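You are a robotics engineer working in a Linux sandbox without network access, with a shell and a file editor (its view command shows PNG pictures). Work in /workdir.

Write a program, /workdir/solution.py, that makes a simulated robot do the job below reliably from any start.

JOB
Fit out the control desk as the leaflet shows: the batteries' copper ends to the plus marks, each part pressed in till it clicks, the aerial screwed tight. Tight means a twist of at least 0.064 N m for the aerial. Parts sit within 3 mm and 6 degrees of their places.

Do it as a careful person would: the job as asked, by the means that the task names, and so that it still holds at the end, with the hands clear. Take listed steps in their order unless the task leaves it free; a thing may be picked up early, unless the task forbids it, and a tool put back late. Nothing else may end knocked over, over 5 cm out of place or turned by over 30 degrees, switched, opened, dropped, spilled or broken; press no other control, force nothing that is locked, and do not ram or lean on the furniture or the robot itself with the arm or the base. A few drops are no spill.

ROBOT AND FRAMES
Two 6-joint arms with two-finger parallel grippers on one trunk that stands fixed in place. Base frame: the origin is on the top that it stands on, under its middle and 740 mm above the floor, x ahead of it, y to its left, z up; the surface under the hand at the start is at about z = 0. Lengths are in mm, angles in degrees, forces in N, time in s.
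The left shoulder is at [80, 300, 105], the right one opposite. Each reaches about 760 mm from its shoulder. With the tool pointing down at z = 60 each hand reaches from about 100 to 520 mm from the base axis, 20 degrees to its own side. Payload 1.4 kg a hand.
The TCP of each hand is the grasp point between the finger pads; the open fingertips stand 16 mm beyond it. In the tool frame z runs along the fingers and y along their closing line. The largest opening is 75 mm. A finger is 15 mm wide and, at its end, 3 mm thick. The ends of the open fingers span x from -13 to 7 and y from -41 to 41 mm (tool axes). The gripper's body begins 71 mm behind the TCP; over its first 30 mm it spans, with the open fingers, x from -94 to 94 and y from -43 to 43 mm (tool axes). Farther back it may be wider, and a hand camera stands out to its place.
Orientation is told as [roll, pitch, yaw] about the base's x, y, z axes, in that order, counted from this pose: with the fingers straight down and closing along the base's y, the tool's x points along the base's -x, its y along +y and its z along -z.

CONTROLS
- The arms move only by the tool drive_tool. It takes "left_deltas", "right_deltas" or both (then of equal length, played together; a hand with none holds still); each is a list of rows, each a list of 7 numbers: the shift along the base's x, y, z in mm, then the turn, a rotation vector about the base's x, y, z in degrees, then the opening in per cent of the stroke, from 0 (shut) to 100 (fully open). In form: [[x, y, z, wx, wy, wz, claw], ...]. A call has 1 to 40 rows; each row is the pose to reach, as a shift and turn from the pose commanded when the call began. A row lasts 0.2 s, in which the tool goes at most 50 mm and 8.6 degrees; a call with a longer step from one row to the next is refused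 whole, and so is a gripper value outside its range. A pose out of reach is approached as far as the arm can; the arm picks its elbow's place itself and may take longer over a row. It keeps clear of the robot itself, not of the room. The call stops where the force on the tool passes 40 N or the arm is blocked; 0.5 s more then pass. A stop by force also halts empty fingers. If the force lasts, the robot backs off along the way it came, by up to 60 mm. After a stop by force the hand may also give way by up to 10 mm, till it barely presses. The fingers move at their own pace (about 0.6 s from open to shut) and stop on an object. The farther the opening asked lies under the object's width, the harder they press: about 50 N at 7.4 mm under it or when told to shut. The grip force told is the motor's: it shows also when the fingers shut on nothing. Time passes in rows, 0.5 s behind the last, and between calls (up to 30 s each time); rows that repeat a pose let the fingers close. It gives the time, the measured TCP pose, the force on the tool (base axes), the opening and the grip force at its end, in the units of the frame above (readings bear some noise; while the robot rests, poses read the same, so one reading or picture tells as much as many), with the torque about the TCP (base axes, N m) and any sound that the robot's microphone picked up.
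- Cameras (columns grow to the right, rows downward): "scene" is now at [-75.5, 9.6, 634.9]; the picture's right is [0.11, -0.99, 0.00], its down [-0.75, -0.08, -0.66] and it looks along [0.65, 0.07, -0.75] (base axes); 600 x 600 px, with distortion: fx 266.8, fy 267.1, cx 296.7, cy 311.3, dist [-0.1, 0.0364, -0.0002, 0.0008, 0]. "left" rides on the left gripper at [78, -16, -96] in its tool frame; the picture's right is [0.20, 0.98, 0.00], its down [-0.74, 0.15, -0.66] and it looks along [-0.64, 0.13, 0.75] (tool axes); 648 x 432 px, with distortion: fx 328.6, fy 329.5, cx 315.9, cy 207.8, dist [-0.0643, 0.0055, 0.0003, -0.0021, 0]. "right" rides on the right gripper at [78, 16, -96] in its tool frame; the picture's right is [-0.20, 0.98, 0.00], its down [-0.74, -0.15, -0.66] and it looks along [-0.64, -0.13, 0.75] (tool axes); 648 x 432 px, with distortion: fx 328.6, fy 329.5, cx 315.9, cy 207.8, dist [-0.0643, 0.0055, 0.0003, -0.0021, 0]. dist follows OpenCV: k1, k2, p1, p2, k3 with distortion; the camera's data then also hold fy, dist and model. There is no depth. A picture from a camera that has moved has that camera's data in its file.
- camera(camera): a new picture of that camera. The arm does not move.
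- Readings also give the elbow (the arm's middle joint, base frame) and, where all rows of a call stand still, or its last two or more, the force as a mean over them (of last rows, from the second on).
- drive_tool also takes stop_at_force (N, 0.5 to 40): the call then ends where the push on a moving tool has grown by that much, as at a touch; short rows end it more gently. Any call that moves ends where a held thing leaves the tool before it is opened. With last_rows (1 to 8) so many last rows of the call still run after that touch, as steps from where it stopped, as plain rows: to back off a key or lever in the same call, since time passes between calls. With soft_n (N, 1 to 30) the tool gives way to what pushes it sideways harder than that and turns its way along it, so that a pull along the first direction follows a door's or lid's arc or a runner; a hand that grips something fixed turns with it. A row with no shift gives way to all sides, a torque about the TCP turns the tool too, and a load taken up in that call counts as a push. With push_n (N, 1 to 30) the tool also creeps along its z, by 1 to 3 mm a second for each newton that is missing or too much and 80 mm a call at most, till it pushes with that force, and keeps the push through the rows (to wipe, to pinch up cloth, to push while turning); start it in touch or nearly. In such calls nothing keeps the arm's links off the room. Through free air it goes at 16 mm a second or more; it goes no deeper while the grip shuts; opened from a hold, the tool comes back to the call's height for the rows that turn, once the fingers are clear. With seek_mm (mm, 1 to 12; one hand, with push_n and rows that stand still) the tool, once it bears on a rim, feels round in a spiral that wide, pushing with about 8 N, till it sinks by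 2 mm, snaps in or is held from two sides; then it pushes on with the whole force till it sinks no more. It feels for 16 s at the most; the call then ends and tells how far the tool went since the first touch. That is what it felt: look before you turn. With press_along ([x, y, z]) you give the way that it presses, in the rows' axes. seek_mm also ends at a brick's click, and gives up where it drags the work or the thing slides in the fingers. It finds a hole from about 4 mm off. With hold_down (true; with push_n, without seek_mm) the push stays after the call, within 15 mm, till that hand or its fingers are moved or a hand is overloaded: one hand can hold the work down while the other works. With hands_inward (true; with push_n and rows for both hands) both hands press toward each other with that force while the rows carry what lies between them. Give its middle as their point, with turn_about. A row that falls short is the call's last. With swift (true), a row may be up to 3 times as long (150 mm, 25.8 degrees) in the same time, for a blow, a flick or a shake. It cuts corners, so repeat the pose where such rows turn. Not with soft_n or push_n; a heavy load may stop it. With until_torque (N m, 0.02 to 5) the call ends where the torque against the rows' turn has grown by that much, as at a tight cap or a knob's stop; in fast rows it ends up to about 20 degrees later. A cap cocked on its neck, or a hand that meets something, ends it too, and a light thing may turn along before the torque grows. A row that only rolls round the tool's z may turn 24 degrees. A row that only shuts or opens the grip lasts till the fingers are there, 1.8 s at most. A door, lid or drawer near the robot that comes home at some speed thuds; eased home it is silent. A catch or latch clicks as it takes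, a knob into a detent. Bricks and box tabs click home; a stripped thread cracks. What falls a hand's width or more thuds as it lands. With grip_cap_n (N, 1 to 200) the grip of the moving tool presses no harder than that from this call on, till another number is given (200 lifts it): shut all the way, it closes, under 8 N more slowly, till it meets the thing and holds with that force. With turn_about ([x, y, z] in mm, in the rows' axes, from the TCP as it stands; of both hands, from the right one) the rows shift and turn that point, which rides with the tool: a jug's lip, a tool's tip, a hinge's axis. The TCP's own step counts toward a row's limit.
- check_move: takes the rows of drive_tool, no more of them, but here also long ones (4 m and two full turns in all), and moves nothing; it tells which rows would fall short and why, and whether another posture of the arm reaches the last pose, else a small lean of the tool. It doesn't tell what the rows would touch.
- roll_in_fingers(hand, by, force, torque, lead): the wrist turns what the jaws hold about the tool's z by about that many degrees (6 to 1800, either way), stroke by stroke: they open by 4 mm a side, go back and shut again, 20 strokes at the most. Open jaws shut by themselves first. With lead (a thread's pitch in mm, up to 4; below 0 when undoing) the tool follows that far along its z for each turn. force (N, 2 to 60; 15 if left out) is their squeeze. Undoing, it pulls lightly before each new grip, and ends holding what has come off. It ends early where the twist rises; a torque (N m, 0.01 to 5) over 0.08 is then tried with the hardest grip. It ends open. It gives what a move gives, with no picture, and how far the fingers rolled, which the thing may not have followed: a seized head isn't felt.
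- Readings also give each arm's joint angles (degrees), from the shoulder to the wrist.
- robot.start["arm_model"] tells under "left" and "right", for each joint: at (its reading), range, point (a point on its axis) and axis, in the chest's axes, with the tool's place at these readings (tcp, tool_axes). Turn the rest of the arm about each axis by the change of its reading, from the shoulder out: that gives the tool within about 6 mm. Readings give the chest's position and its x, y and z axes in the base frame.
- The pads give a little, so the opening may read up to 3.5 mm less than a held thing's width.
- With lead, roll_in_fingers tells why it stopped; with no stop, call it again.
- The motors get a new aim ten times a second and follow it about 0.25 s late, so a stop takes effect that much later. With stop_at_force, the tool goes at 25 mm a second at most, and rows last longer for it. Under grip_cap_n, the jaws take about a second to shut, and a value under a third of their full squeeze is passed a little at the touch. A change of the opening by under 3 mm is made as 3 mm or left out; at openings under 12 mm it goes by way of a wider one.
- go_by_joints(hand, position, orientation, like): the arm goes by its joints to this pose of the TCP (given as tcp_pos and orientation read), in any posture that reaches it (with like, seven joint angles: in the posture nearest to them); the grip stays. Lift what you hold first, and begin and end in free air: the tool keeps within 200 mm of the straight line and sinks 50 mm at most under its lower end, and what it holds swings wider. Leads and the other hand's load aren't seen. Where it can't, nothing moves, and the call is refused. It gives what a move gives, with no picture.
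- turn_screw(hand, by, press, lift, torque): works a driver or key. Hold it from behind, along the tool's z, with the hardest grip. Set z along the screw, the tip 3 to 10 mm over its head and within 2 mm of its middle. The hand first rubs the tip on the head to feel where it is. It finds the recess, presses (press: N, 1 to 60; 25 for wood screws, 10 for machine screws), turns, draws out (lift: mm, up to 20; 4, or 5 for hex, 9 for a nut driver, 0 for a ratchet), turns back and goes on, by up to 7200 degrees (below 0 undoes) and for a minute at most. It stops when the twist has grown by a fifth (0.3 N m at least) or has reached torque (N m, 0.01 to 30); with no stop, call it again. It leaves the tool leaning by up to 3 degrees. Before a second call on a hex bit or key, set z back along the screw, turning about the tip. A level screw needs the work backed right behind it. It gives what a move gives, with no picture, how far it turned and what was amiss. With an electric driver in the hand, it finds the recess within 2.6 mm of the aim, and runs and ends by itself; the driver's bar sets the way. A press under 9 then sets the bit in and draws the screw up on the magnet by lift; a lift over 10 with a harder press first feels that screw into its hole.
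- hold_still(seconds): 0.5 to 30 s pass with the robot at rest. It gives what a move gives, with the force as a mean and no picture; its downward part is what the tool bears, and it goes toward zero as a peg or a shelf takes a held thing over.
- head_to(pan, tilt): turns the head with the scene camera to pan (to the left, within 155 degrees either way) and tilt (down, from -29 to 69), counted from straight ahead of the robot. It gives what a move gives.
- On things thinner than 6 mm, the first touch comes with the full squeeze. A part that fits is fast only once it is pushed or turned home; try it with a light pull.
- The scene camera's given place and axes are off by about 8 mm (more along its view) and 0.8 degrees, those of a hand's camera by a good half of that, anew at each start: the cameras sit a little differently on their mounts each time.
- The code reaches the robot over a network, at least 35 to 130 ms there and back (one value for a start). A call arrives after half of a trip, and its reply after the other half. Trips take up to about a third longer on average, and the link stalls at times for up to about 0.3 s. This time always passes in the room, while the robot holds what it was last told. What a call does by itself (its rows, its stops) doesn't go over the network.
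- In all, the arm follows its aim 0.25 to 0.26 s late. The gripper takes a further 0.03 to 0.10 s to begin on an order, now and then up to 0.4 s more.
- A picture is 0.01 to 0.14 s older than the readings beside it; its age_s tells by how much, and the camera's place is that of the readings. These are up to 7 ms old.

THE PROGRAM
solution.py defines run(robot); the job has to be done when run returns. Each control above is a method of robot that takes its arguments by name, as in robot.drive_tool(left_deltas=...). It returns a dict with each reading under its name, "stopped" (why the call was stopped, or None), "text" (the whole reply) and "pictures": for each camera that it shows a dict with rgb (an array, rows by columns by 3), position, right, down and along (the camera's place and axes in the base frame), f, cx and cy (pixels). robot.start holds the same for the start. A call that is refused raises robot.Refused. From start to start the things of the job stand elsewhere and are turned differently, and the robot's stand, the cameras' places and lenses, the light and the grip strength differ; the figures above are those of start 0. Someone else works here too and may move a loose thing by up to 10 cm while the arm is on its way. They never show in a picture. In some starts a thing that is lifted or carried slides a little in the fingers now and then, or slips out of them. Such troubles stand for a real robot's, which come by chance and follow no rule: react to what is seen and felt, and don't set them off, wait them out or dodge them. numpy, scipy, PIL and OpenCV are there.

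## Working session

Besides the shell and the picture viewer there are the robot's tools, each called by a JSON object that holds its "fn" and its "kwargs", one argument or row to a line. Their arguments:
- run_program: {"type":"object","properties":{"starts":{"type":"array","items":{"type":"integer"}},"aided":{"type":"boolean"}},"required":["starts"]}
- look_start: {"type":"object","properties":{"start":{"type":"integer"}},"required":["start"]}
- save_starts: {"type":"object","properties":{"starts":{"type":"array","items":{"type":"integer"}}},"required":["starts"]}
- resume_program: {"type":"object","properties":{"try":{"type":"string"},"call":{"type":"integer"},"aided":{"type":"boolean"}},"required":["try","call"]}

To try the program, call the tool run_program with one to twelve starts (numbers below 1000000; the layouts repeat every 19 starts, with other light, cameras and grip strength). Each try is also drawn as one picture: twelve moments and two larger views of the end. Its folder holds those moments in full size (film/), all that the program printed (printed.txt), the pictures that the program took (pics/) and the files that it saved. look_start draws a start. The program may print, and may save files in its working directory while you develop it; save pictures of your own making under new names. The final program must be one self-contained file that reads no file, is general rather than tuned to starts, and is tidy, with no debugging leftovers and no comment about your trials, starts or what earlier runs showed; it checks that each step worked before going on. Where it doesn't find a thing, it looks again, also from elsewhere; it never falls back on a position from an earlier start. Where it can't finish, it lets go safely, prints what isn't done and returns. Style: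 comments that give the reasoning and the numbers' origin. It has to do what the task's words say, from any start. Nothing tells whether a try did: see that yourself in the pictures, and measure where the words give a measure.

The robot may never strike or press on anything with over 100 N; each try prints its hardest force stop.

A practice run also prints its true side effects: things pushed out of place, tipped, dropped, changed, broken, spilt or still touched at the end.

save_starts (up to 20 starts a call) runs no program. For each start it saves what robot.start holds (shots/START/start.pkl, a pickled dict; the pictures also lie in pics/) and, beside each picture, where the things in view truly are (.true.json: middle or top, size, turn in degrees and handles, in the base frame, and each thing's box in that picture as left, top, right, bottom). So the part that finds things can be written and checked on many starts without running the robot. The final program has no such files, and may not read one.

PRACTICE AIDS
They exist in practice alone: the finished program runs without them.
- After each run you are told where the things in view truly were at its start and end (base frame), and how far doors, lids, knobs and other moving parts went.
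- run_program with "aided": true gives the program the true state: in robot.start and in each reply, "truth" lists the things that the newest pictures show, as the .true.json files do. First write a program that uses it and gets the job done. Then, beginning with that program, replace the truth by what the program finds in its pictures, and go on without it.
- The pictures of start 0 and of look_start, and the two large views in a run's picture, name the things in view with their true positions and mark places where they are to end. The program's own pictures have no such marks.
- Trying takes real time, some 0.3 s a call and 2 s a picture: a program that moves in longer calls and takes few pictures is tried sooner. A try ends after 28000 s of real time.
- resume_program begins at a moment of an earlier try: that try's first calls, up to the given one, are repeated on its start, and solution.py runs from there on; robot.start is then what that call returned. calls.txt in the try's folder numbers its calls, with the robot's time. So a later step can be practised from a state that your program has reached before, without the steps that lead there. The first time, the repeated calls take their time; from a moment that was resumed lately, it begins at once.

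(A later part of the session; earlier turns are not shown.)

View /workdir/v/a.png

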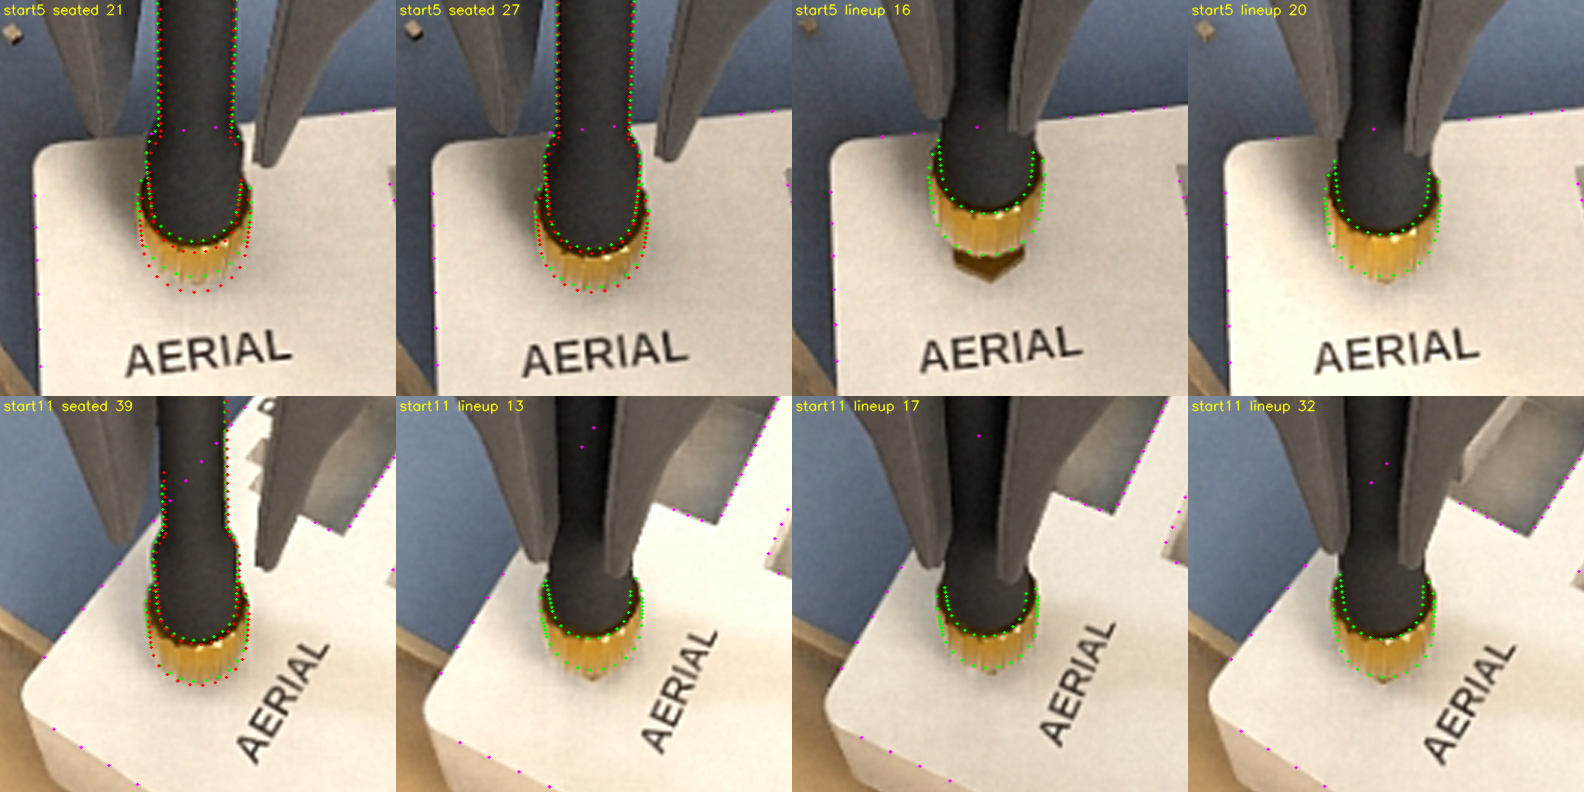

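```bash
cd /workdir && ls src dev runs && wc -l src/* && cat src/10_geometry.py src/20_shapes.py src/25_colours.py
```

```text
dev:
C0.pkl
C1.pkl
ba0.py
ba1.py
base0.py
build.py
campose.pkl
data.py
devtools.py
ed.py
exp1.py
exp2.py
exp3.py
exp4.py
exp5.py
exp6.py
exp7.py
exp8.py
exp9.py
fg.py
fg2.py
flag.py
handmodel.py
kc.pkl
kc.py
kc2.py
kin0.py
layouts.py
lg.sh
lib.py
mock.py
mont.py
own.pkl
plan_view.py
probe.pkl
probe2.pkl
probe3.pkl
pv.py
seg.sh
shape_aerial.pkl
shape_arming.pkl
shape_battery.pkl
shape_cover.pkl
shape_joystick.pkl
shape_radio.pkl
shape_trim.pkl
shapefit.py
src_v1
t1.py
t10.py
t11.py
t12.py
t13.py
t14.py
t15.py
t16.py
t17.py
t18.py
t19.py
t2.py
t20.py
t21.py
t22.py
t23.py
t24.py
t25.py
t26.py
t27.py
t28.py
t3.py
t4.py
t5.py
t6.py
t7.py
t8.py
t9.py

runs:
002_start1
003_start12
004_start12
005_start12
006_start10
006_start18
006_start25
006_start6
007_start26
007_start6
008_start13
008_start18
008_start6
008_start7
009_start12
009_start6
010_start0
010_start5
011_start2
011_start4
012_start2
012_start4
013_start0
013_start13
013_start4
013_start7
014_start13
014_start2
014_start4
015_start0
015_start11
015_start5

src:
10_geometry.py
20_shapes.py
25_colours.py
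30_vision.py
40_hand.py
45_desk.py
46_room.py
47_parts.py
48_finding.py
50_space.py
55_arm.py
60_bench.py
65_planning.py
70_surveying.py
75_handling.py
78_fitting.py
   160 src/10_geometry.py
   138 src/20_shapes.py
    31 src/25_colours.py
   210 src/30_vision.py
    77 src/40_hand.py
   152 src/45_desk.py
    56 src/46_room.py
   128 src/47_parts.py
   242 src/48_finding.py
    82 src/50_space.py
   188 src/55_arm.py
   167 src/60_bench.py
   195 src/65_planning.py
   155 src/70_surveying.py
   140 src/75_handling.py
   148 src/78_fitting.py
  2269 total
import itertools
from contextlib import contextmanager, suppress
from functools import cached_property

import cv2
import numpy as np
from scipy.spatial import ConvexHull
from scipy.spatial.transform import Rotation

cv2.setNumThreads(1)

# ---------------------------------------------------------------------------
# Poses (4 x 4 matrices, mm and degrees; most helpers take stacks of them)
# ---------------------------------------------------------------------------

UP = np.array([0.0, 0.0, 1.0])


def shift(x=0.0, y=0.0, z=0.0):
    x, y, z = np.broadcast_arrays(x, y, z)
    pose = np.tile(np.eye(4), x.shape + (1, 1))
    pose[..., :3, 3] = np.stack([x, y, z], -1)
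    return pose


def _turn(angle, i, j):
    angle = np.radians(np.asarray(angle, float))
    pose = np.tile(np.eye(4), angle.shape + (1, 1))
    pose[..., i, i] = pose[..., j, j] = np.cos(angle)
    pose[..., j, i] = np.sin(angle)
    pose[..., i, j] = -np.sin(angle)
    return pose


def rot_x(angle):
    return _turn(angle, 1, 2)


def rot_y(angle):
    return _turn(angle, 2, 0)


def rot_z(angle):
    return _turn(angle, 0, 1)


def inverse(pose):
    out = np.zeros_like(pose)
    out[..., :3, :3] = np.swapaxes(pose[..., :3, :3], -1, -2)
    out[..., :3, 3] = -np.einsum("...ij,...j->...i", out[..., :3, :3], pose[..., :3, 3])
    out[..., 3, 3] = 1.0
    return out


def apply(pose, points):
    """Points (n, 3) carried by a pose, or by each pose of a stack."""
    return np.asarray(points, float) @ np.swapaxes(pose[..., :3, :3], -1, -2) + pose[..., None, :3, 3]


def nudged(pose, step):
    """The pose shifted by step[:3] and turned about its own origin by the rotation vector step[3:]."""
    out = pose.copy()
    out[:3, :3] = Rotation.from_rotvec(step[3:], degrees=True).as_matrix() @ pose[:3, :3]
    out[:3, 3] += step[:3]
    return out


def gap(start, end):
    """The step that nudges start onto end."""
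    turn = Rotation.from_matrix(end[:3, :3] @ start[:3, :3].T).as_rotvec(degrees=True)
    return np.r_[end[:3, 3] - start[:3, 3], turn]


def apart(a, b):
    """Distance and angle between two poses."""
    step = gap(a, b)
    return norm(step[:3]), norm(step[3:])


def norm(vectors):
    return np.sqrt(np.einsum("...i,...i", vectors, vectors))


def unit(vectors):
    return vectors / (norm(vectors)[..., None] + 1e-12)


def heading(vector):
    return np.degrees(np.arctan2(vector[1], vector[0]))


def level(pose, z):
    """The pose set level at this height."""
    return shift(*pose[:2, 3], z) @ rot_z(heading(pose[:2, 0]))


def angle_between(a, b):
    return np.degrees(np.arccos(np.clip(np.sum(unit(a) * unit(b), -1), -1, 1)))


def grid(*axes):
    """All combinations of the given values, one array an axis."""
    return [a.ravel() for a in np.meshgrid(*axes, indexing="ij")]


# ---------------------------------------------------------------------------
# Arm kinematics. The lengths are those of robot.start["arm_model"]. The joints
# are counted alike for both arms: base yaw, shoulder, elbow, wrist pitch, wrist
# yaw, roll, with all but the elbow at zero when the tool points straight ahead.
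# ---------------------------------------------------------------------------

SIDE = {"left": 1, "right": -1}
BASE = {hand: np.array([60.0, 300.0 * side, 0.0]) for hand, side in SIDE.items()}
SHOULDER = (20.0, 105.0)
UPPER_ARM = 264.0
FOREARM = (245.0, 60.0)
WRIST = 74.0
TOOL_OFFSET = (44.0, 0.0, 166.3)  # the TCP lies 44 mm beside the roll axis
JOINT_MIN = np.array([-148.0, -88.0, 2.0, -88.0, -88.0, -118.0])
JOINT_MAX = np.array([148.0, 118.0, 175.0, 88.0, 88.0, 118.0])
TOOL_DOWN = rot_y(180)  # the tool's axes at orientation [0, 0, 0]


def link_frames(hand, q):
    """Frames at the shoulder, the elbow, the two wrist joints and the TCP."""
    q = np.moveaxis(np.asarray(q, float), -1, 0)
    shoulder = shift(*BASE[hand]) @ rot_z(q[0]) @ shift(SHOULDER[0], 0, SHOULDER[1]) @ rot_y(q[1])
    elbow = shoulder @ shift(z=UPPER_ARM) @ rot_y(q[2] - 90)
    pitch = elbow @ shift(FOREARM[0], 0, FOREARM[1]) @ rot_y(q[3])
    yaw = pitch @ shift(WRIST) @ rot_z(q[4])
    return shoulder, elbow, pitch, yaw, yaw @ rot_x(q[5]) @ rot_y(90) @ shift(*TOOL_OFFSET)


def forward(hand, q):
    return link_frames(hand, q)[-1]


def solve(hand, pose):
    """Joint angles (elbow up) for a tool pose; NaN where the arm is too short."""
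    wrist = pose[..., :3, 3] - pose[..., :3, :3] @ TOOL_OFFSET - BASE[hand]
    swing = np.degrees(np.arctan2(wrist[..., 1], wrist[..., 0]))
    local = rot_z(-swing) @ pose @ rot_y(-90)
    yaw = np.degrees(np.arcsin(np.clip(local[..., 1, 0], -1, 1)))
    pitch = np.degrees(np.arctan2(-local[..., 2, 0], local[..., 0, 0]))
    rest = rot_z(-yaw) @ rot_y(-pitch) @ local
    roll = np.degrees(np.arctan2(rest[..., 2, 1], rest[..., 1, 1]))
    out = norm(wrist[..., :2]) - WRIST * np.cos(np.radians(pitch)) - SHOULDER[0]
    high = wrist[..., 2] + WRIST * np.sin(np.radians(pitch)) - SHOULDER[1]
    span = np.hypot(out, high)
    cosine = (UPPER_ARM**2 + span**2 - np.hypot(*FOREARM) ** 2) / (2 * UPPER_ARM * span)
    lean = np.pi / 2 - np.arctan2(high, out) - np.arccos(np.where(abs(cosine) <= 1, cosine, np.nan))
    slope = np.degrees(np.arctan2(FOREARM[1], FOREARM[0])
                       - np.arctan2(high - UPPER_ARM * np.cos(lean), out - UPPER_ARM * np.sin(lean)))
    lean = np.degrees(lean)
    return np.stack([swing, lean, slope - lean + 90, pitch - slope, yaw, roll], -1)


def joint_room(q):
    """Degrees left to the nearest joint stop; negative where the pose can't be reached."""
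    return np.nan_to_num(np.minimum(q - JOINT_MIN, JOINT_MAX - q).min(-1), nan=-99.0)


# ---------------------------------------------------------------------------
# Shapes: everything that is looked for is a union of convex, one-coloured solids
# ---------------------------------------------------------------------------


class Solid:
    """The convex hull of some corners, with points sampled along its edges."""

    def __init__(self, corners, colour, spacing=2.0):
        self.corners, self.colour = np.array(corners, float), colour
        hull = ConvexHull(self.corners)
        self.planes = np.unique(hull.equations.round(5), axis=0)
        samples = []
        for face, neighbours in enumerate(hull.neighbors):
            for opposite, other in enumerate(neighbours):
                normals = hull.equations[[face, other], :3]
                if other > face and normals[0] @ normals[1] < 0.9999:
                    a, b = self.corners[np.delete(hull.simplices[face], opposite)]
                    count = max(1, round(norm(b - a) / spacing))
                    samples += [(a + (b - a) * (k + 0.5) / count, unit(b - a), *normals) for k in range(count)]
        self.samples = np.array(samples)  # point, direction, the two faces' normals

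    def crossing(self, origins, directions, skin):
        """Where each ray enters and leaves the solid, grown by skin (enters > leaves: a miss)."""
        height = origins @ self.planes[:, :3].T + self.planes[:, 3] - skin
        rate = directions @ self.planes[:, :3].T
        at = -height / np.where(abs(rate) < 1e-9, 1e-9, rate)
        inward = rate <= -1e-9
        return np.where(inward, at, -np.inf).max(1), np.where(inward, np.inf, at).min(1)


def block(x, y, z, colour):
    return Solid(list(itertools.product(x, y, z)), colour)


def lathed(profile, colour, centre=(0.0, 0.0), sides=24):
    """A convex solid turned about a vertical axis from (height, radius) pairs."""
    angles = np.arange(sides) * 2 * np.pi / sides
    return Solid([(centre[0] + r * np.cos(a), centre[1] + r * np.sin(a), z) for z, r in profile for a in angles], colour)


def hidden_by(solids, pose, points, eye, skin):
    """Which points the solids hide from the eye."""
    back = inverse(pose)
    points, eye = apply(back, points), apply(back, [eye])
    hidden = np.zeros(len(points), bool)
    for solid in solids:
        enters, leaves = solid.crossing(points, eye - points, skin)
        hidden |= (enters < leaves) & (leaves > 0) & (enters < 1)
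    return hidden


class Edges:
    """Edge points of a model, in its own frame, as seen from one place.

    outward points from the side that has the named colour to the side that hasn't.
    """

    def __init__(self, points, along, outward, colours):
        self.points, self.along, self.outward = points, along, outward
        self.colours = np.broadcast_to(colours, len(points))

    def __getitem__(self, chosen):
        return Edges(self.points[chosen], self.along[chosen], self.outward[chosen], self.colours[chosen])

    @staticmethod
    def joined(parts):
        return Edges(*[np.concatenate([getattr(p, name) for p in parts])
                       for name in ("points", "along", "outward", "colours")])

    @staticmethod
    def line(a, b, outward, colour, spacing, margin=0.0):
        a, b = np.array(a, float), np.array(b, float)
        a, b = a + unit(b - a) * margin, b - unit(b - a) * margin
        count = max(1, round(norm(b - a) / spacing))
        points = a + np.outer((np.arange(count) + 0.5) / count, b - a)
        return Edges(points, np.tile(unit(b - a), (count, 1)), np.tile(np.array(outward, float), (count, 1)), colour)

    @staticmethod
    def rectangle(centre, half, colour, spacing, margin=1.5):
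        corners = np.array(centre) + np.array([[-1, -1, 0], [1, -1, 0], [1, 1, 0], [-1, 1, 0]]) * [*half, 0]
        return Edges.joined([Edges.line(a, b, np.cross(unit(b - a), UP), colour, spacing, margin)
                             for a, b in zip(corners, np.roll(corners, -1, 0))])

    @staticmethod
    def circle(centre, radius, colour, count):
        outward = rot_z(np.arange(count) * 360 / count)[:, :3, 0]
        return Edges(np.array(centre) + radius * outward, np.cross(UP, outward), outward, colour)


def chamfered(x, y, z, foot, head, colour):
    """A block whose lower and upper edges are cut back by foot and head."""
    levels = ((z[0], foot), (z[0] + foot, 0), (z[1] - head, 0), (z[1], head))
    return Solid([(a, b, height) for height, cut in levels for a in (x[0] + cut, x[1] - cut) for b in (y[0] + cut, y[1] - cut)], colour)


class Shape:
    """Solids that move as one. With creases, the sharp edges inside its outline count too."""

    def __init__(self, solids, creases=False):
        self.solids, self.creases = solids, creases
        self.corners = np.concatenate([solid.corners for solid in solids])

    def edges(self, eye):
        found = []
        for solid in self.solids:
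            points, along, first, second = np.swapaxes(solid.samples, 0, 1)
            facing = [np.sum(normals * (eye - points), 1) > 0 for normals in (first, second)]
            rim = facing[0] != facing[1]
            crease = facing[0] & facing[1] & (np.sum(first * second, 1) < 0.5) & self.creases
            edges = Edges(points, along, first + second, np.where(rim, solid.colour, "any"))[rim | crease]
            for other in self.solids:
                if other is not solid:
                    # An edge doesn't show behind another solid, nor (unless shaded) before one of its own colour.
                    enters, leaves = other.crossing(edges.points, unit(eye - edges.points), -0.05)
                    blends = other.colour == solid.colour
                    if self.creases and blends:
                        edges.colours = np.where(enters < leaves, "any", edges.colours)
                    edges = edges[(enters > leaves) | (leaves < 0.3) & (self.creases or not blends)]
            found.append(edges)
        return Edges.joined(found)


def box(pose, x, y, z):
    """A box from its extents in the frame of the pose: (pose of its middle, half sizes)."""
    low, high = np.array([x, y, z], float).T
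    return pose @ shift(*(low + high) / 2), (high - low) / 2


def drum(pose, radius, z):
    """A round box about the z axis of the pose: (pose of its middle, [radius, half height])."""
    return pose @ shift(z=(z[0] + z[1]) / 2), np.array([radius, (z[1] - z[0]) / 2])


def placed(pose, boxes):
    return [(pose @ where, half) for where, half in boxes]


# ---------------------------------------------------------------------------
# Colours, after a white balance on the desk's top. Hue is what glints and shadows
# change least, so most colours are a band of hue and a least saturation.
# ---------------------------------------------------------------------------

COLOURS = {  # middle hue, half width, saturation from which it begins to count, and counts fully
    "copper": (27, 9, 0.42, 0.58), "orange": (20, 10, 0.30, 0.48), "gold": (46, 9, 0.36, 0.48),
    "red": (356, 13, 0.25, 0.45), "green": (135, 35, 0.18, 0.35), "blue": (222, 18, 0.36, 0.50),
    "mat": (213, 25, 0.10, 0.18)}


def neutralising(pixels):
    """The gains that make these pixels' middle colour grey."""
    logs = np.log(pixels.reshape(-1, 3) + 4.0)
    return np.exp(np.median(logs[:, 1:2] - logs, 0))


def likeness(rgb, colour):
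    """0..1: how much white-balanced pixels look like one of the things' colours."""
    hsv = cv2.cvtColor(np.ascontiguousarray(rgb, np.float32).reshape(1, -1, 3), cv2.COLOR_RGB2HSV)
    hue, saturation, value = np.moveaxis(hsv.reshape(rgb.shape), -1, 0)
    if colour == "dark":
        return ramp(value, 0.52, 0.30) * ramp(saturation, 0.50, 0.30)
    if colour == "pale":
        return ramp(saturation, 0.24, 0.14) * ramp(value, 0.45, 0.6)
    if colour == "slate":  # the cover: the mat's hue at about half its saturation, or a glint
        return ramp(saturation, 0.28, 0.20) * ramp(rgb[..., 2] - rgb[..., 0], -0.03, 0.03) * ramp(value, 0.25, 0.40)
    middle, half, faint, full = COLOURS[colour]
    return ramp(abs((hue - middle + 180) % 360 - 180), half + 5, half - 2) * ramp(saturation, faint, full) * ramp(value, 0.06, 0.14)
```

```bash
cd /workdir && cat src/30_vision.py src/40_hand.py src/45_desk.py src/46_room.py
```

```text
# ---------------------------------------------------------------------------
# Pictures, and fitting a model's edges to them
# ---------------------------------------------------------------------------


class View:
    """One picture with its lens, the camera's best known pose and what is known to block it."""

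    def __init__(self, picture, pose=None, balance=(1.0, 1.0, 1.0)):
        self.picture = picture
        self.told = np.eye(4)
        self.told[:3] = np.array([picture[k] for k in ("right", "down", "along", "position")]).T
        self.told[:3, :3] = Rotation.from_matrix(self.told[:3, :3]).as_matrix()
        self.pose = self.told if pose is None else pose
        self.balance = np.array(balance, np.float32)
        self.size = np.array(picture["rgb"].shape[1::-1])
        self.focal = np.array([picture["f"], picture.get("fy", picture["f"])])
        self.centre = np.array([picture["cx"], picture["cy"]])
        self.distortion = np.array(picture.get("dist", np.zeros(5)), float)
        self.blocked = np.zeros(self.size[::-1], np.uint8)  # pixels covered by the hand
        self.blockers = []  # (solids, pose) of other things in the way
        self.likenesses = {}

    @property
    def eye(self):
        return self.pose[:3, 3]

    @cached_property
    def rgb(self):
        """White-balanced, slightly smoothed against grain, and scaled so that the picture's light parts are 1."""
        rgb = cv2.GaussianBlur(self.picture["rgb"].astype(np.float32), (0, 0), 0.7) * self.balance
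        return rgb / np.float32(np.percentile(rgb[::8, ::8].max(2), 80))

    def like(self, colour):
        if colour not in self.likenesses:
            self.likenesses[colour] = likeness(self.rgb, colour)
        return self.likenesses[colour]

    def project(self, points):
        local = (points - self.eye) @ self.pose[:3, :3]
        depth = np.maximum(local[..., 2], 1.0)
        x, y = local[..., 0] / depth, local[..., 1] / depth
        k1, k2, p1, p2, k3 = self.distortion
        r = np.minimum(x * x + y * y, 3.0)  # the polynomial only holds a little way past the corners
        radial = 1 + r * (k1 + r * (k2 + r * k3))
        return np.stack([x * radial + 2 * p1 * x * y + p2 * (r + 2 * x * x),
                         y * radial + 2 * p2 * x * y + p1 * (r + 2 * y * y)], -1) * self.focal + self.centre

    def rays(self, pixels):
        lens = np.array([[self.focal[0], 0, self.centre[0]], [0, self.focal[1], self.centre[1]], [0, 0, 1]])
        flat = cv2.undistortPoints(np.array(pixels, float).reshape(-1, 1, 2), lens, self.distortion)[:, 0]
        return unit(np.c_[flat, np.ones(len(flat))] @ self.pose[:3, :3].T)

    def on_plane(self, pixels, z):
        """Where the pixels' rays meet the level plane at height z."""
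        rays = self.rays(pixels)
        return self.eye + rays * ((z - self.eye[2]) / np.minimum(rays[:, 2], -1e-3))[:, None]

    def lookup(self, image, pixels):
        """The image's values at the nearest pixels."""
        index = np.clip(pixels + 0.5, 0, self.size - 1).astype(np.intp)
        return image[index[..., 1], index[..., 0]]

    def shows(self, pixels):
        """Which pixels lie in the picture and aren't covered by the hand."""
        return ((pixels > 3) & (pixels < self.size - 4)).all(-1) & (self.lookup(self.blocked, pixels) == 0)

    def sees(self, points):
        """Which points are in the picture with nothing known in the way."""
        shown = self.shows(self.project(points))
        for solids, where in self.blockers:
            shown[shown] = ~hidden_by(solids, where, points[shown], self.eye, 0.0)
        return shown

    def cover(self, solids, pose, margin):
        """Marks the solids' outline, grown by margin pixels, as blocked."""
        mask = np.zeros_like(self.blocked)
        for solid in solids:
            outline = self.project(apply(pose, np.r_[solid.corners, solid.samples[::4, 0]]))
            cv2.fillConvexPoly(mask, cv2.convexHull(np.clip(outline, -2000, 2000).round().astype(np.int32)), 1)
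        self.blocked |= cv2.dilate(mask, np.ones((2 * margin + 1,) * 2, np.uint8))

    def edges_of(self, model, pose):
        """The model's edges that should show here: world points, pixels, outward normals and colours."""
        edges = model.edges(apply(inverse(pose), [self.eye])[0])
        points = apply(pose, edges.points)
        pixels = self.project(points)
        along = self.project(apply(pose, edges.points + 0.1 * edges.along)) - pixels
        outward = self.project(apply(pose, edges.points + 0.1 * edges.outward)) - pixels
        normals = unit(along[:, ::-1] * [1, -1])
        normals *= np.where(np.sum(normals * outward, 1) < 0, -1, 1)[:, None]
        shown = self.sees(points)
        return points[shown], pixels[shown], normals[shown], edges.colours[shown]

    def nearest_edges(self, pixels, normals, colours, reach):
        """Along each normal, the offset in pixels to the likeliest edge within reach, and how clear it is."""
        offsets = np.arange(-reach - 2.0, reach + 2.01, 0.5)
        line = pixels[:, None] + normals[:, None] * offsets[:, None]
        sideways = (normals[:, ::-1] * [1, -1])[:, None]
        profile = sum(cv2.remap(self.rgb, (line + k * sideways).astype(np.float32), None, cv2.INTER_LINEAR,
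                                borderMode=cv2.BORDER_REPLICATE) for k in (-1.2, 0, 1.2)) / 3
        change = norm(profile[:, 5:-3] - profile[:, 3:-5])
        contrast = change / np.sqrt(profile[:, 4:-4].mean(2) + 0.05)
        offsets, rank = offsets[4:-4], np.sqrt(contrast)
        for colour in set(colours):
            chosen = colours == colour
            rank[chosen] *= edge_likeness(profile[chosen, :-8], profile[chosen, 8:], colour)
        peak = (change[:, 1:-1] >= change[:, :-2]) & (change[:, 1:-1] >= change[:, 2:])
        best = 1 + np.argmax(rank[:, 1:-1] * peak * np.exp(-0.7 * (offsets[1:-1] / reach) ** 2), 1)
        row = np.arange(len(best))
        a, b, c = change[row, best - 1], change[row, best], change[row, best + 1]
        found = offsets[best] + np.clip(0.25 * (a - c) / np.minimum(a - 2 * b + c, -1e-6), -0.25, 0.25)
        clear = ramp(rank[row, best], 0.10, 0.20) * peak[row, best - 1]
        return found, clear * self.shows(pixels + normals * found[:, None])


def ramp(value, zero, one):
    return np.clip((value - zero) / (one - zero), 0, 1)


def edge_likeness(inside, outside, colour):
    """How well the colours on the two sides of an edge suit the rim of a thing of this colour."""
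    if colour in ("any", "slate"):
        return 1.0
    if colour == "darker":
        return 0.3 + 0.7 * (outside.sum(-1) > inside.sum(-1))
    if colour == "dark":
        return 0.3 + 0.7 * (outside.max(-1) > inside.max(-1)) * ramp(inside.max(-1), 0.8, 0.45)
    own, other = likeness(inside, colour), likeness(outside, colour)
    return 0.3 + 0.7 * ramp(own - other, 0.0, 0.5)


class Fit:
    """A fitted pose, the share and the number of its edge points that were found, and its certainty."""

    def __init__(self, pose, share=0.0, count=0.0, information=None):
        self.pose, self.share, self.count, self.information = pose, share, count, information
        self.score, self.view = share, None


EDGE_NOISE = 0.8  # px; more than the scatter, as neighbouring edge points err alike


def fit(model, pose, views, spread, reaches=(6, 3, 2), prior=None):
    """Moves the model until its edges lie on the pictures' edges (robust Gauss-Newton).

    spread: how far the pose may stray from the prior (the starting pose if left out), either
    six standard deviations (shift, turn; base axes) or an information matrix.
    """
    prior = pose if prior is None else prior
    trust = np.diag(1.0 / np.square(spread)) if np.ndim(spread) == 1 else spread
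    result = Fit(pose)
    for reach in reaches:
        slopes, misses, weights = [], [], []
        for view in views:
            points, pixels, normals, colours = view.edges_of(model, pose)
            if len(points) == 0:
                continue
            found, clear = view.nearest_edges(pixels, normals, colours, reach)
            slope = np.stack([np.sum((view.project(points + 0.1 * axis) - pixels) * normals, 1) / 0.1
                              for axis in np.eye(3)], 1)
            slopes.append(np.c_[slope, np.radians(np.cross(points - pose[:3, 3], slope))])
            misses.append(found)
            weights.append(clear)
        if not slopes:
            return Fit(pose)
        slopes, misses, clear = np.concatenate(slopes), np.concatenate(misses), np.concatenate(weights)
        step, pull = np.zeros(6), trust @ gap(pose, prior)
        for scale in np.array([1.0, 0.6, 0.4, 0.25, 0.25]) * reach:
            weights = clear / (1 + ((misses - slopes @ step) / scale) ** 2) ** 2 / EDGE_NOISE**2
            information = slopes.T @ (slopes * weights[:, None])
            step = np.linalg.solve(information + trust, slopes.T @ (weights * misses) + pull)
        pose = nudged(pose, step)
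        count = np.sum(clear * ramp(abs(misses - slopes @ step), 1.2, 0.6))
        result = Fit(pose, count / len(clear), count, information)
    return result


def edge_field(view, blur):
    """At each pixel a vector across the edge there, of nearly unit length where the edge is clear."""
    grey = cv2.GaussianBlur(np.sqrt(view.rgb.mean(2)), (0, 0), blur)
    slope = np.dstack([cv2.Sobel(grey, -1, 1, 0), cv2.Sobel(grey, -1, 0, 1)])
    return slope / (norm(slope)[..., None] + 0.08 / blur)


def edge_scores(view, field, pixels, normals):
    """For stacks of edge pixels: how strongly the picture has edges there that run the same way."""
    return (np.sum(view.lookup(field, pixels) * normals, -1) ** 2 * view.shows(pixels)).sum(-1)


def match_plan(view, image, frame, extent, template, yaws):
    """Slides a template (weights as a function of x and y) over the image as seen from straight above.

    frame: the level plane that is searched; extent: the ranges of its x and y. Gives the best pose and its score.
    """
    step = 4.0
    x, y = np.meshgrid(*[np.arange(*span, step) for span in extent], indexing="ij")
    points = apply(frame, np.c_[x.ravel(), y.ravel(), np.zeros(x.size)])
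    plan = (view.lookup(image, view.project(points)) * view.sees(points)).reshape(x.shape).astype(np.float32)
    reach = np.arange(-(len(x) // 2), len(x) // 2 + 1) * step
    around = np.c_[(*grid(reach, reach), np.zeros(len(reach) ** 2))]
    found = []
    for yaw in yaws:
        weights = template(apply(rot_z(-yaw), around)[:, :2]).reshape(len(reach), -1).astype(np.float32)
        match = cv2.filter2D(plan, -1, weights / weights.clip(0).sum(), borderType=cv2.BORDER_CONSTANT)
        found.append((match.max(), x.flat[match.argmax()], y.flat[match.argmax()], yaw))
    score, x, y, yaw = max(found)
    return frame @ shift(x, y) @ rot_z(yaw), score


# ---------------------------------------------------------------------------
# The hand as its own camera sees it (tool frame; the right hand is the left's mirror image)
# ---------------------------------------------------------------------------

OPEN = 75.0
TIP = 16.0  # the fingertips lie this far beyond the TCP
FRONT = 6.4  # x of the fingers' flat side, which faces the camera

# A finger's outline as (x, distance from its pad, z), triangulated from pictures at several openings.
FINGER_OUTER = [(FRONT, 2.7, TIP), (FRONT, 7.6, -11.9), (FRONT, 23.7, -50.4)]
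FINGER_BACK = [(-4.2, 0.0, TIP), (-19.4, 0.0, -1.7), (-68.3, 3.6, -55.0)]


def nominal_mount(hand):
    """The hand camera's pose in the tool frame, as the robot reports it."""
    side = SIDE[hand]
    mount = shift(78.2, -16.3 * side, -96.5)
    axes = [[0.2029 * side, 0.9792, 0.0], [-0.7386, 0.153 * side, -0.6568], [-0.6428, 0.1331 * side, 0.7544]]
    mount[:3, :3] = Rotation.from_matrix(np.transpose(axes)).as_matrix()
    return mount


def finger_points(points, side, width):
    return (np.array(points, float) + [0, width / 2, 0]) * [1, side, 1]


class FingerOutline:
    """The open fingers' outline: it tells how the camera really sits on its mount."""

    def __init__(self, hand, width):
        lines = []
        for side in (-1, 1):
            outer, back = finger_points(FINGER_OUTER, side, width), finger_points(FINGER_BACK, side, width)
            for a, b, outward, part in ((outer[0], outer[1], [0, side, 0], 0.8), (outer[1], outer[2], [0, side, 0], 0.85),
                                        (back[0], back[1], [-1, 0, 1], 0.9), (back[1], back[2], [-1, 0, 1], 0.6)):
                lines.append(Edges.line(a + 0.12 * (b - a), a + part * (b - a), outward, "darker", 2.0))
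            tip = finger_points([(FRONT, 0, TIP)], side, width)[0]
            if side == SIDE[hand]:  # only the finger farther from the camera shows its tip's end
                lines.append(Edges.line(tip, back[0], [0, 0, 1], "darker", 1.2, 2.0))
        self.outline = Edges.joined(lines)

    def edges(self, eye):
        return self.outline


FINGER_SOLIDS = {
    side: [Solid(finger_points(corners, side, 0.0), "dark", 8.0) for corners in (
        [(FRONT, 0, TIP), (FRONT, 0, -12), *FINGER_OUTER[:2], *FINGER_BACK[:2], (-4.2, 2.7, TIP), (-28, 0, -12), (-28, 7.6, -12)],
        [(FRONT, 0, -12), (-28, 0, -12), (-28, 7.6, -12), *FINGER_OUTER[1:], (FRONT, 0, -70), (FRONT, 26, -62),
         (FRONT, 26, -70), (-70, 0, -55), (-70, 24, -55)])]
    for side in (-1, 1)}
HAND_RAIL = [block((-40, 7), (-66, 66), (-72, -59), "dark")]


def cover_hand(view, tool, width):
    for side, solids in FINGER_SOLIDS.items():
        view.cover(solids, tool @ shift(y=side * width / 2), 3)
    view.cover(HAND_RAIL, tool, 3)


def find_mount(hand, pictures):
    """The camera's true pose on the hand, from pictures with open fingers.

    Averaging them blurs the backgrounds away and leaves the fingers sharp.
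    """
    view = View(dict(pictures[0], rgb=np.mean([p["rgb"] for p in pictures], 0)), nominal_mount(hand))
    model = FingerOutline(hand, OPEN)
    # Mounts are off by some 4 mm (more along the view) and 0.5 degrees.
    across, along = np.arange(-12, 12.1, 1.2), np.arange(-18, 18.1, 3.0)
    steps = np.stack(grid(across, across, along), 1) @ view.pose[:3, :3].T
    points, _, normals, _ = view.edges_of(model, np.eye(4))
    scores = edge_scores(view, edge_field(view, 2.0), view.project(points + steps[:, None]), normals)
    fits = [fit(model, shift(*steps[k]), [view], [8, 8, 8, 0.2, 0.2, 0.2], (5, 3, 2, 2)) for k in np.argsort(-scores)[:6]]
    best = max(fits, key=lambda f: f.share)
    return inverse(best.pose) @ view.pose, best.share


# ---------------------------------------------------------------------------
# The control desk. Its frame: the middle of its top face, x toward KEY and PITCH,
# y toward the row of sockets. Sizes were measured from hand-camera pictures.
# ---------------------------------------------------------------------------

BOARD_TOP = 9.0
DESK_HEIGHT = 38.0
DESK_TOP = BOARD_TOP + DESK_HEIGHT
DESK_HALF = (117.0, 67.0)
BAY, BAY_HALF, BAY_FLOOR = (0.0, -18.0), (59.0, 39.0), -22.0
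COVER_TOP = 2.8
CRADLES = [(x, y) for y in (-1.0, -35.0) for x in (-28.0, 28.0)]
STICK_POCKETS = [(-89.0, -18.0), (89.0, -18.0)]
AERIAL_STUD, RADIO_POCKET, TRIM_SHAFT, KEY_HOLE = (-90.0, 44.0), (-32.0, 44.0), (34.0, 44.0), (88.0, 44.0)
DESK_BLOCKS = [((-117, -59), (-67, 67), 0), ((59, 117), (-67, 67), 0), ((-59, 59), (-67, -57), 0), ((-59, 59), (21, 67), 0),
               ((-59, 59), (-57, 21), BAY_FLOOR)]  # four round the bay and one under it: x, y, top
DESK_BODY = [block(x, y, (2 - DESK_HEIGHT, top - 0.5), "pale") for x, y, top in DESK_BLOCKS]
DESK_BULK = ([box(np.eye(4), x, y, (-DESK_HEIGHT, top)) for x, y, top in DESK_BLOCKS]
             + [drum(shift(*TRIM_SHAFT), 4, (0, 14)), drum(shift(*AERIAL_STUD), 4, (0, 11))])


class DeskOutline:
    """The desk's rims and printed marks."""

    def __init__(self):
        self.bay_covered = False
        self.top = Edges.joined(
            [Edges.rectangle((*centre, 0), (16, 16), "darker", 3.0) for centre in STICK_POCKETS]
            + [Edges.rectangle((*RADIO_POCKET, 0), (22, 11), "darker", 3.0),
               Edges.circle((*KEY_HOLE, 0), 9.3, "red", 24),
               Edges.rectangle((0, 0, 0), DESK_HALF, "any", 6.0, 7.0)])
        self.bay = Edges.rectangle((*BAY, 0), BAY_HALF, "darker", 4.0)
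        self.marks = Edges.joined([Edges.rectangle((*centre, -21.7), (22.9, 5.86), "darker", 4.0) for centre in CRADLES])

    def edges(self, eye):
        if self.bay_covered:
            return self.top
        points = self.marks.points
        at_rim = points + (eye - points) * (-points[:, 2] / (eye[2] - points[:, 2]))[:, None]
        return Edges.joined([self.top, self.bay, self.marks[(abs(at_rim[:, :2] - BAY) < np.array(BAY_HALF) - 1).all(1)]])


def desk_pose(x, y, yaw):
    return shift(x, y, DESK_TOP) @ rot_z(yaw)


def desk_from_above(view, board):
    """The desk's rough (x, y, yaw) in a wide picture, by its pale top with the bay in it, and a score."""
    def template(local):
        beyond = (abs(local) - DESK_HALF).max(1)
        top = (beyond < 0) & (abs(local - BAY) > BAY_HALF).any(1)
        return np.where(top, 1.0, np.where(beyond < 0, -0.2, -0.7 * (beyond < 16)))

    # The search ends short of the board's far edge, as the leaflet behind it is pale too.
    pose, score = match_plan(view, view.like("pale"), board @ shift(z=DESK_HEIGHT), ((-230, 130), (-310, 310)),
                             template, np.arange(0, 360, 4.0))
    # The outline looks the same turned by half a turn; the rims inside tell the two apart.
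    pose = desk_pose(*pose[:2, 3], heading(pose[:2, 0]))
    fits = [fit(DeskOutline(), pose @ rot_z(flip), [view], [10, 10, 0.1, 0.1, 0.1, 4], (3, 2, 1.5)) for flip in (0, 180)]
    pose = max(fits, key=lambda f: f.count).pose
    return np.array([*pose[:2, 3], heading(pose[:2, 0])]), score


def search_desk(model, view, pose, span, turn):
    """Fits the desk in a hand's picture where it may be off by span mm and turn degrees."""
    points, _, normals, _ = view.edges_of(model, pose)
    points, normals = points[::2] - pose[:3, 3], normals[::2]
    across = np.arange(-span, span + 0.1, 3.0)
    shifts = np.stack(grid(across, across, [-8.0, 0.0, 8.0]), 1)
    field, starts = edge_field(view, 2.5), []
    for yaw in np.arange(-turn, turn + 0.1, 2.5):
        scores = edge_scores(view, field, view.project(apply(rot_z(yaw), points) + pose[:3, 3] + shifts[:, None]), normals)
        starts += [(scores[k], np.r_[shifts[k], 0, 0, yaw]) for k in np.argsort(-scores)[:3]]
    starts.sort(key=lambda s: -s[0])
    return max((fit(model, nudged(pose, step), [view], [10, 10, 10, 4, 4, 4], (10, 7, 4, 3, 2)) for _, step in starts[:6]),
               key=lambda f: f.count)


def desk_balance(view, desk):
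    """The gains that make the desk's bare top grey in this camera."""
    pixels = view.project(apply(desk, np.c_[(*grid(np.arange(-110, 111, 10.0), (-62, 26, 62)), np.zeros(69))]))
    return neutralising(view.lookup(view.picture["rgb"], pixels[view.shows(pixels)]))


def plus_evidence(view, desk):
    """For each cradle, how much more copper-coloured its printed battery is at the +x end than at the other."""
    x, y = grid(np.arange(9.0, 22.0, 1.5), (-4.5, -3, 3, 4.5))  # beside the white signs
    eye, evidence = apply(inverse(desk), [view.eye])[0], []
    for cradle in CRADLES:
        points = np.array([np.c_[end * x, y, np.zeros(len(x))] for end in (1, -1)]) + (*cradle, BAY_FLOOR)
        at_rim = points + (eye - points) * (-BAY_FLOOR / (eye[2] - BAY_FLOOR))
        pixels = view.project(apply(desk, points))
        copper = view.lookup(np.maximum(view.like("copper"), view.like("orange")), pixels)
        copper *= view.shows(pixels) & (abs(at_rim[..., :2] - BAY) < BAY_HALF).all(-1)
        evidence.append(copper[0].mean() - copper[1].mean())
    return np.array(evidence)


class Calibration:
    """A Kalman filter for where the hands truly are, fed by their views of the desk.

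    The tool's true pose differs from the read one mainly by a steady offset of each joint,
    plus a small shift of the arm's base. The desk's (x, y, yaw) is estimated along with them.
    """

    SLOTS = {"left": slice(0, 9), "right": slice(9, 18)}
    DESK = slice(18, 21)

    def __init__(self, desk):
        self.state = np.r_[np.zeros(18), desk]
        # The desk's first pose comes from the scene camera, whose place is only known roughly.
        self.cover = np.diag(np.square([1, 1, 1, 2.5, 2.5, 2.5, 4, 4, 2] * 2 + [15, 15, 2]))

    @property
    def desk(self):
        return desk_pose(*self.state[self.DESK])

    def move_desk(self, pose):
        self.state[self.DESK] = *pose[:2, 3], heading(pose[:2, 0])

    def tool(self, hand, q, state=None):
        """The true tool pose at the read joint angles q."""
        own = (self.state if state is None else state)[self.SLOTS[hand]]
        return shift(*own[6:]) @ forward(hand, q + own[:6])

    def joints(self, hand, tool):
        """The joint angles that are read when the tool truly is at this pose."""
        own = self.state[self.SLOTS[hand]]
        return solve(hand, shift(*-own[6:]) @ tool) - own[:6]

    def learn(self, hand, q, seen):
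        """Takes in the desk as fitted in a picture that was placed by the present calibration."""
        tool = self.tool(hand, q)

        def miss(state):
            return gap(tool @ inverse(self.tool(hand, q, state)) @ desk_pose(*state[self.DESK]), seen.pose)

        # Steady offsets explain the readings to about 0.6 mm and 0.15 degrees.
        noise = np.linalg.inv(seen.information + 1e-3 * np.eye(6)) + np.diag(np.square([0.7] * 3 + [0.17] * 3))
        state = self.state
        for _ in range(2):
            now = miss(state)
            slope = np.stack([(now - miss(state + 0.01 * e)) / 0.01 for e in np.eye(21)], 1)
            expected = slope @ self.cover @ slope.T + noise
            innovation = now + slope @ (state - self.state)
            gain = self.cover @ slope.T @ np.linalg.inv(expected)
            state = self.state + gain @ innovation
        surprise = innovation @ np.linalg.solve(expected, innovation)
        self.state, self.cover = state, self.cover - gain @ slope @ self.cover
        return surprise


# ---------------------------------------------------------------------------
# What stands round the desk: the board with its holders, and the leaflet.
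# Both frames have x away from the robot.
# ---------------------------------------------------------------------------

BOARD_HALF = (150.0, 310.0)
LEVEL = [8, 8, 2, 0.3, 0.3, 2]  # how far a fit may move a big thing that stands level
PLUG_STAND = (-108.0, -250.0)
BOARD_SLAB = box(np.eye(4), (-150, 150), (-310, 310), (-BOARD_TOP, 0))
STAND_BLOCK = box(shift(*PLUG_STAND), (-14, 14), (-16, 16), (0, 14))
STAND_BODY = [block((-122, -94), (-266, -234), (0, 13.5), "any")]
BATTERY_PEGS = [box(shift(row + side, y), (-2, 2), (-2, 2), (0, 2.5))
                for row in (-111, -65, -19, 27) for side in (-8.3, 8.3) for y in (186, 224)]
ZONE_MARGIN = (150.0, 130.0)  # parts may have rolled or been moved this far off the board
BESIDE_BOARD = [box(np.eye(4), (-400, 400), y, (0, 100)) for y in ((-700, -430), (430, 700))]  # other people's things
UNSEEN = box(np.eye(4), (100, 600), (-600, 600), (0, 102))  # the standing aerial is the tallest part
LEAFLET_LEAN = rot_y(30)
LEAFLET_SHEET = box(LEAFLET_LEAN, (0, 60), (-210, 210), (0, 305))
LEAFLET_BODY = [Solid(apply(LEAFLET_LEAN, list(itertools.product((1, 20), (-210, 210), (0, 305)))), "pale", 50)]


class Outline:
    """A model whose edges are the same from everywhere."""

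    def __init__(self, *edges):
        self.outline = Edges.joined(edges)

    def edges(self, eye):
        return self.outline


MAT_OUTLINE = Outline(Edges.rectangle((0, 0, 0), np.array(BOARD_HALF) - 3, "mat", 8.0, 6.0))
_corners = apply(LEAFLET_LEAN, [(0, -210, 150), (0, -210, 1), (0, 210, 1), (0, 210, 150)])
LEAFLET_OUTLINE = Outline(*[Edges.line(a, b, outward, "pale", 6.0, 4.0) for a, b, outward in zip(
    _corners, _corners[1:], ((0, -1, 0), (0, 0, -1), (0, 1, 0)))])


def board_from_above(view):
    def template(local):
        beyond = (abs(local) - BOARD_HALF).max(1)
        return np.where(beyond < 0, 1.0, -2.0 * (beyond < 30))

    pose, score = match_plan(view, view.like("mat"), shift(z=BOARD_TOP), ((-80, 680), (-560, 560)), template, np.arange(-24, 25, 3.0))
    return fit(MAT_OUTLINE, pose, [view], LEVEL, (6, 4, 3, 2)), score


def leaflet_from_above(view, board):
    """The leaflet stands behind the board: pale inside its foot and lower sides, not pale outside."""
    edges = LEAFLET_OUTLINE.outline[LEAFLET_OUTLINE.outline.points[:, 2] < 70][::2]
    x, y, yaw = grid(np.arange(0, 140, 5.0), np.arange(-280, 281, 8.0), np.arange(-16, 17, 4.0))
    poses = board @ shift(BOARD_HALF[0] + x, y, -BOARD_TOP) @ rot_z(yaw)
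    pale = cv2.GaussianBlur(view.like("pale"), (0, 0), 1.0)
    inside, outside = (view.lookup(pale, view.project(apply(poses, edges.points + k * edges.outward))) for k in (-6, 8))
    return fit(LEAFLET_OUTLINE, poses[np.argmax((inside - outside).sum(1))], [view], LEVEL, (4, 3, 2))
```

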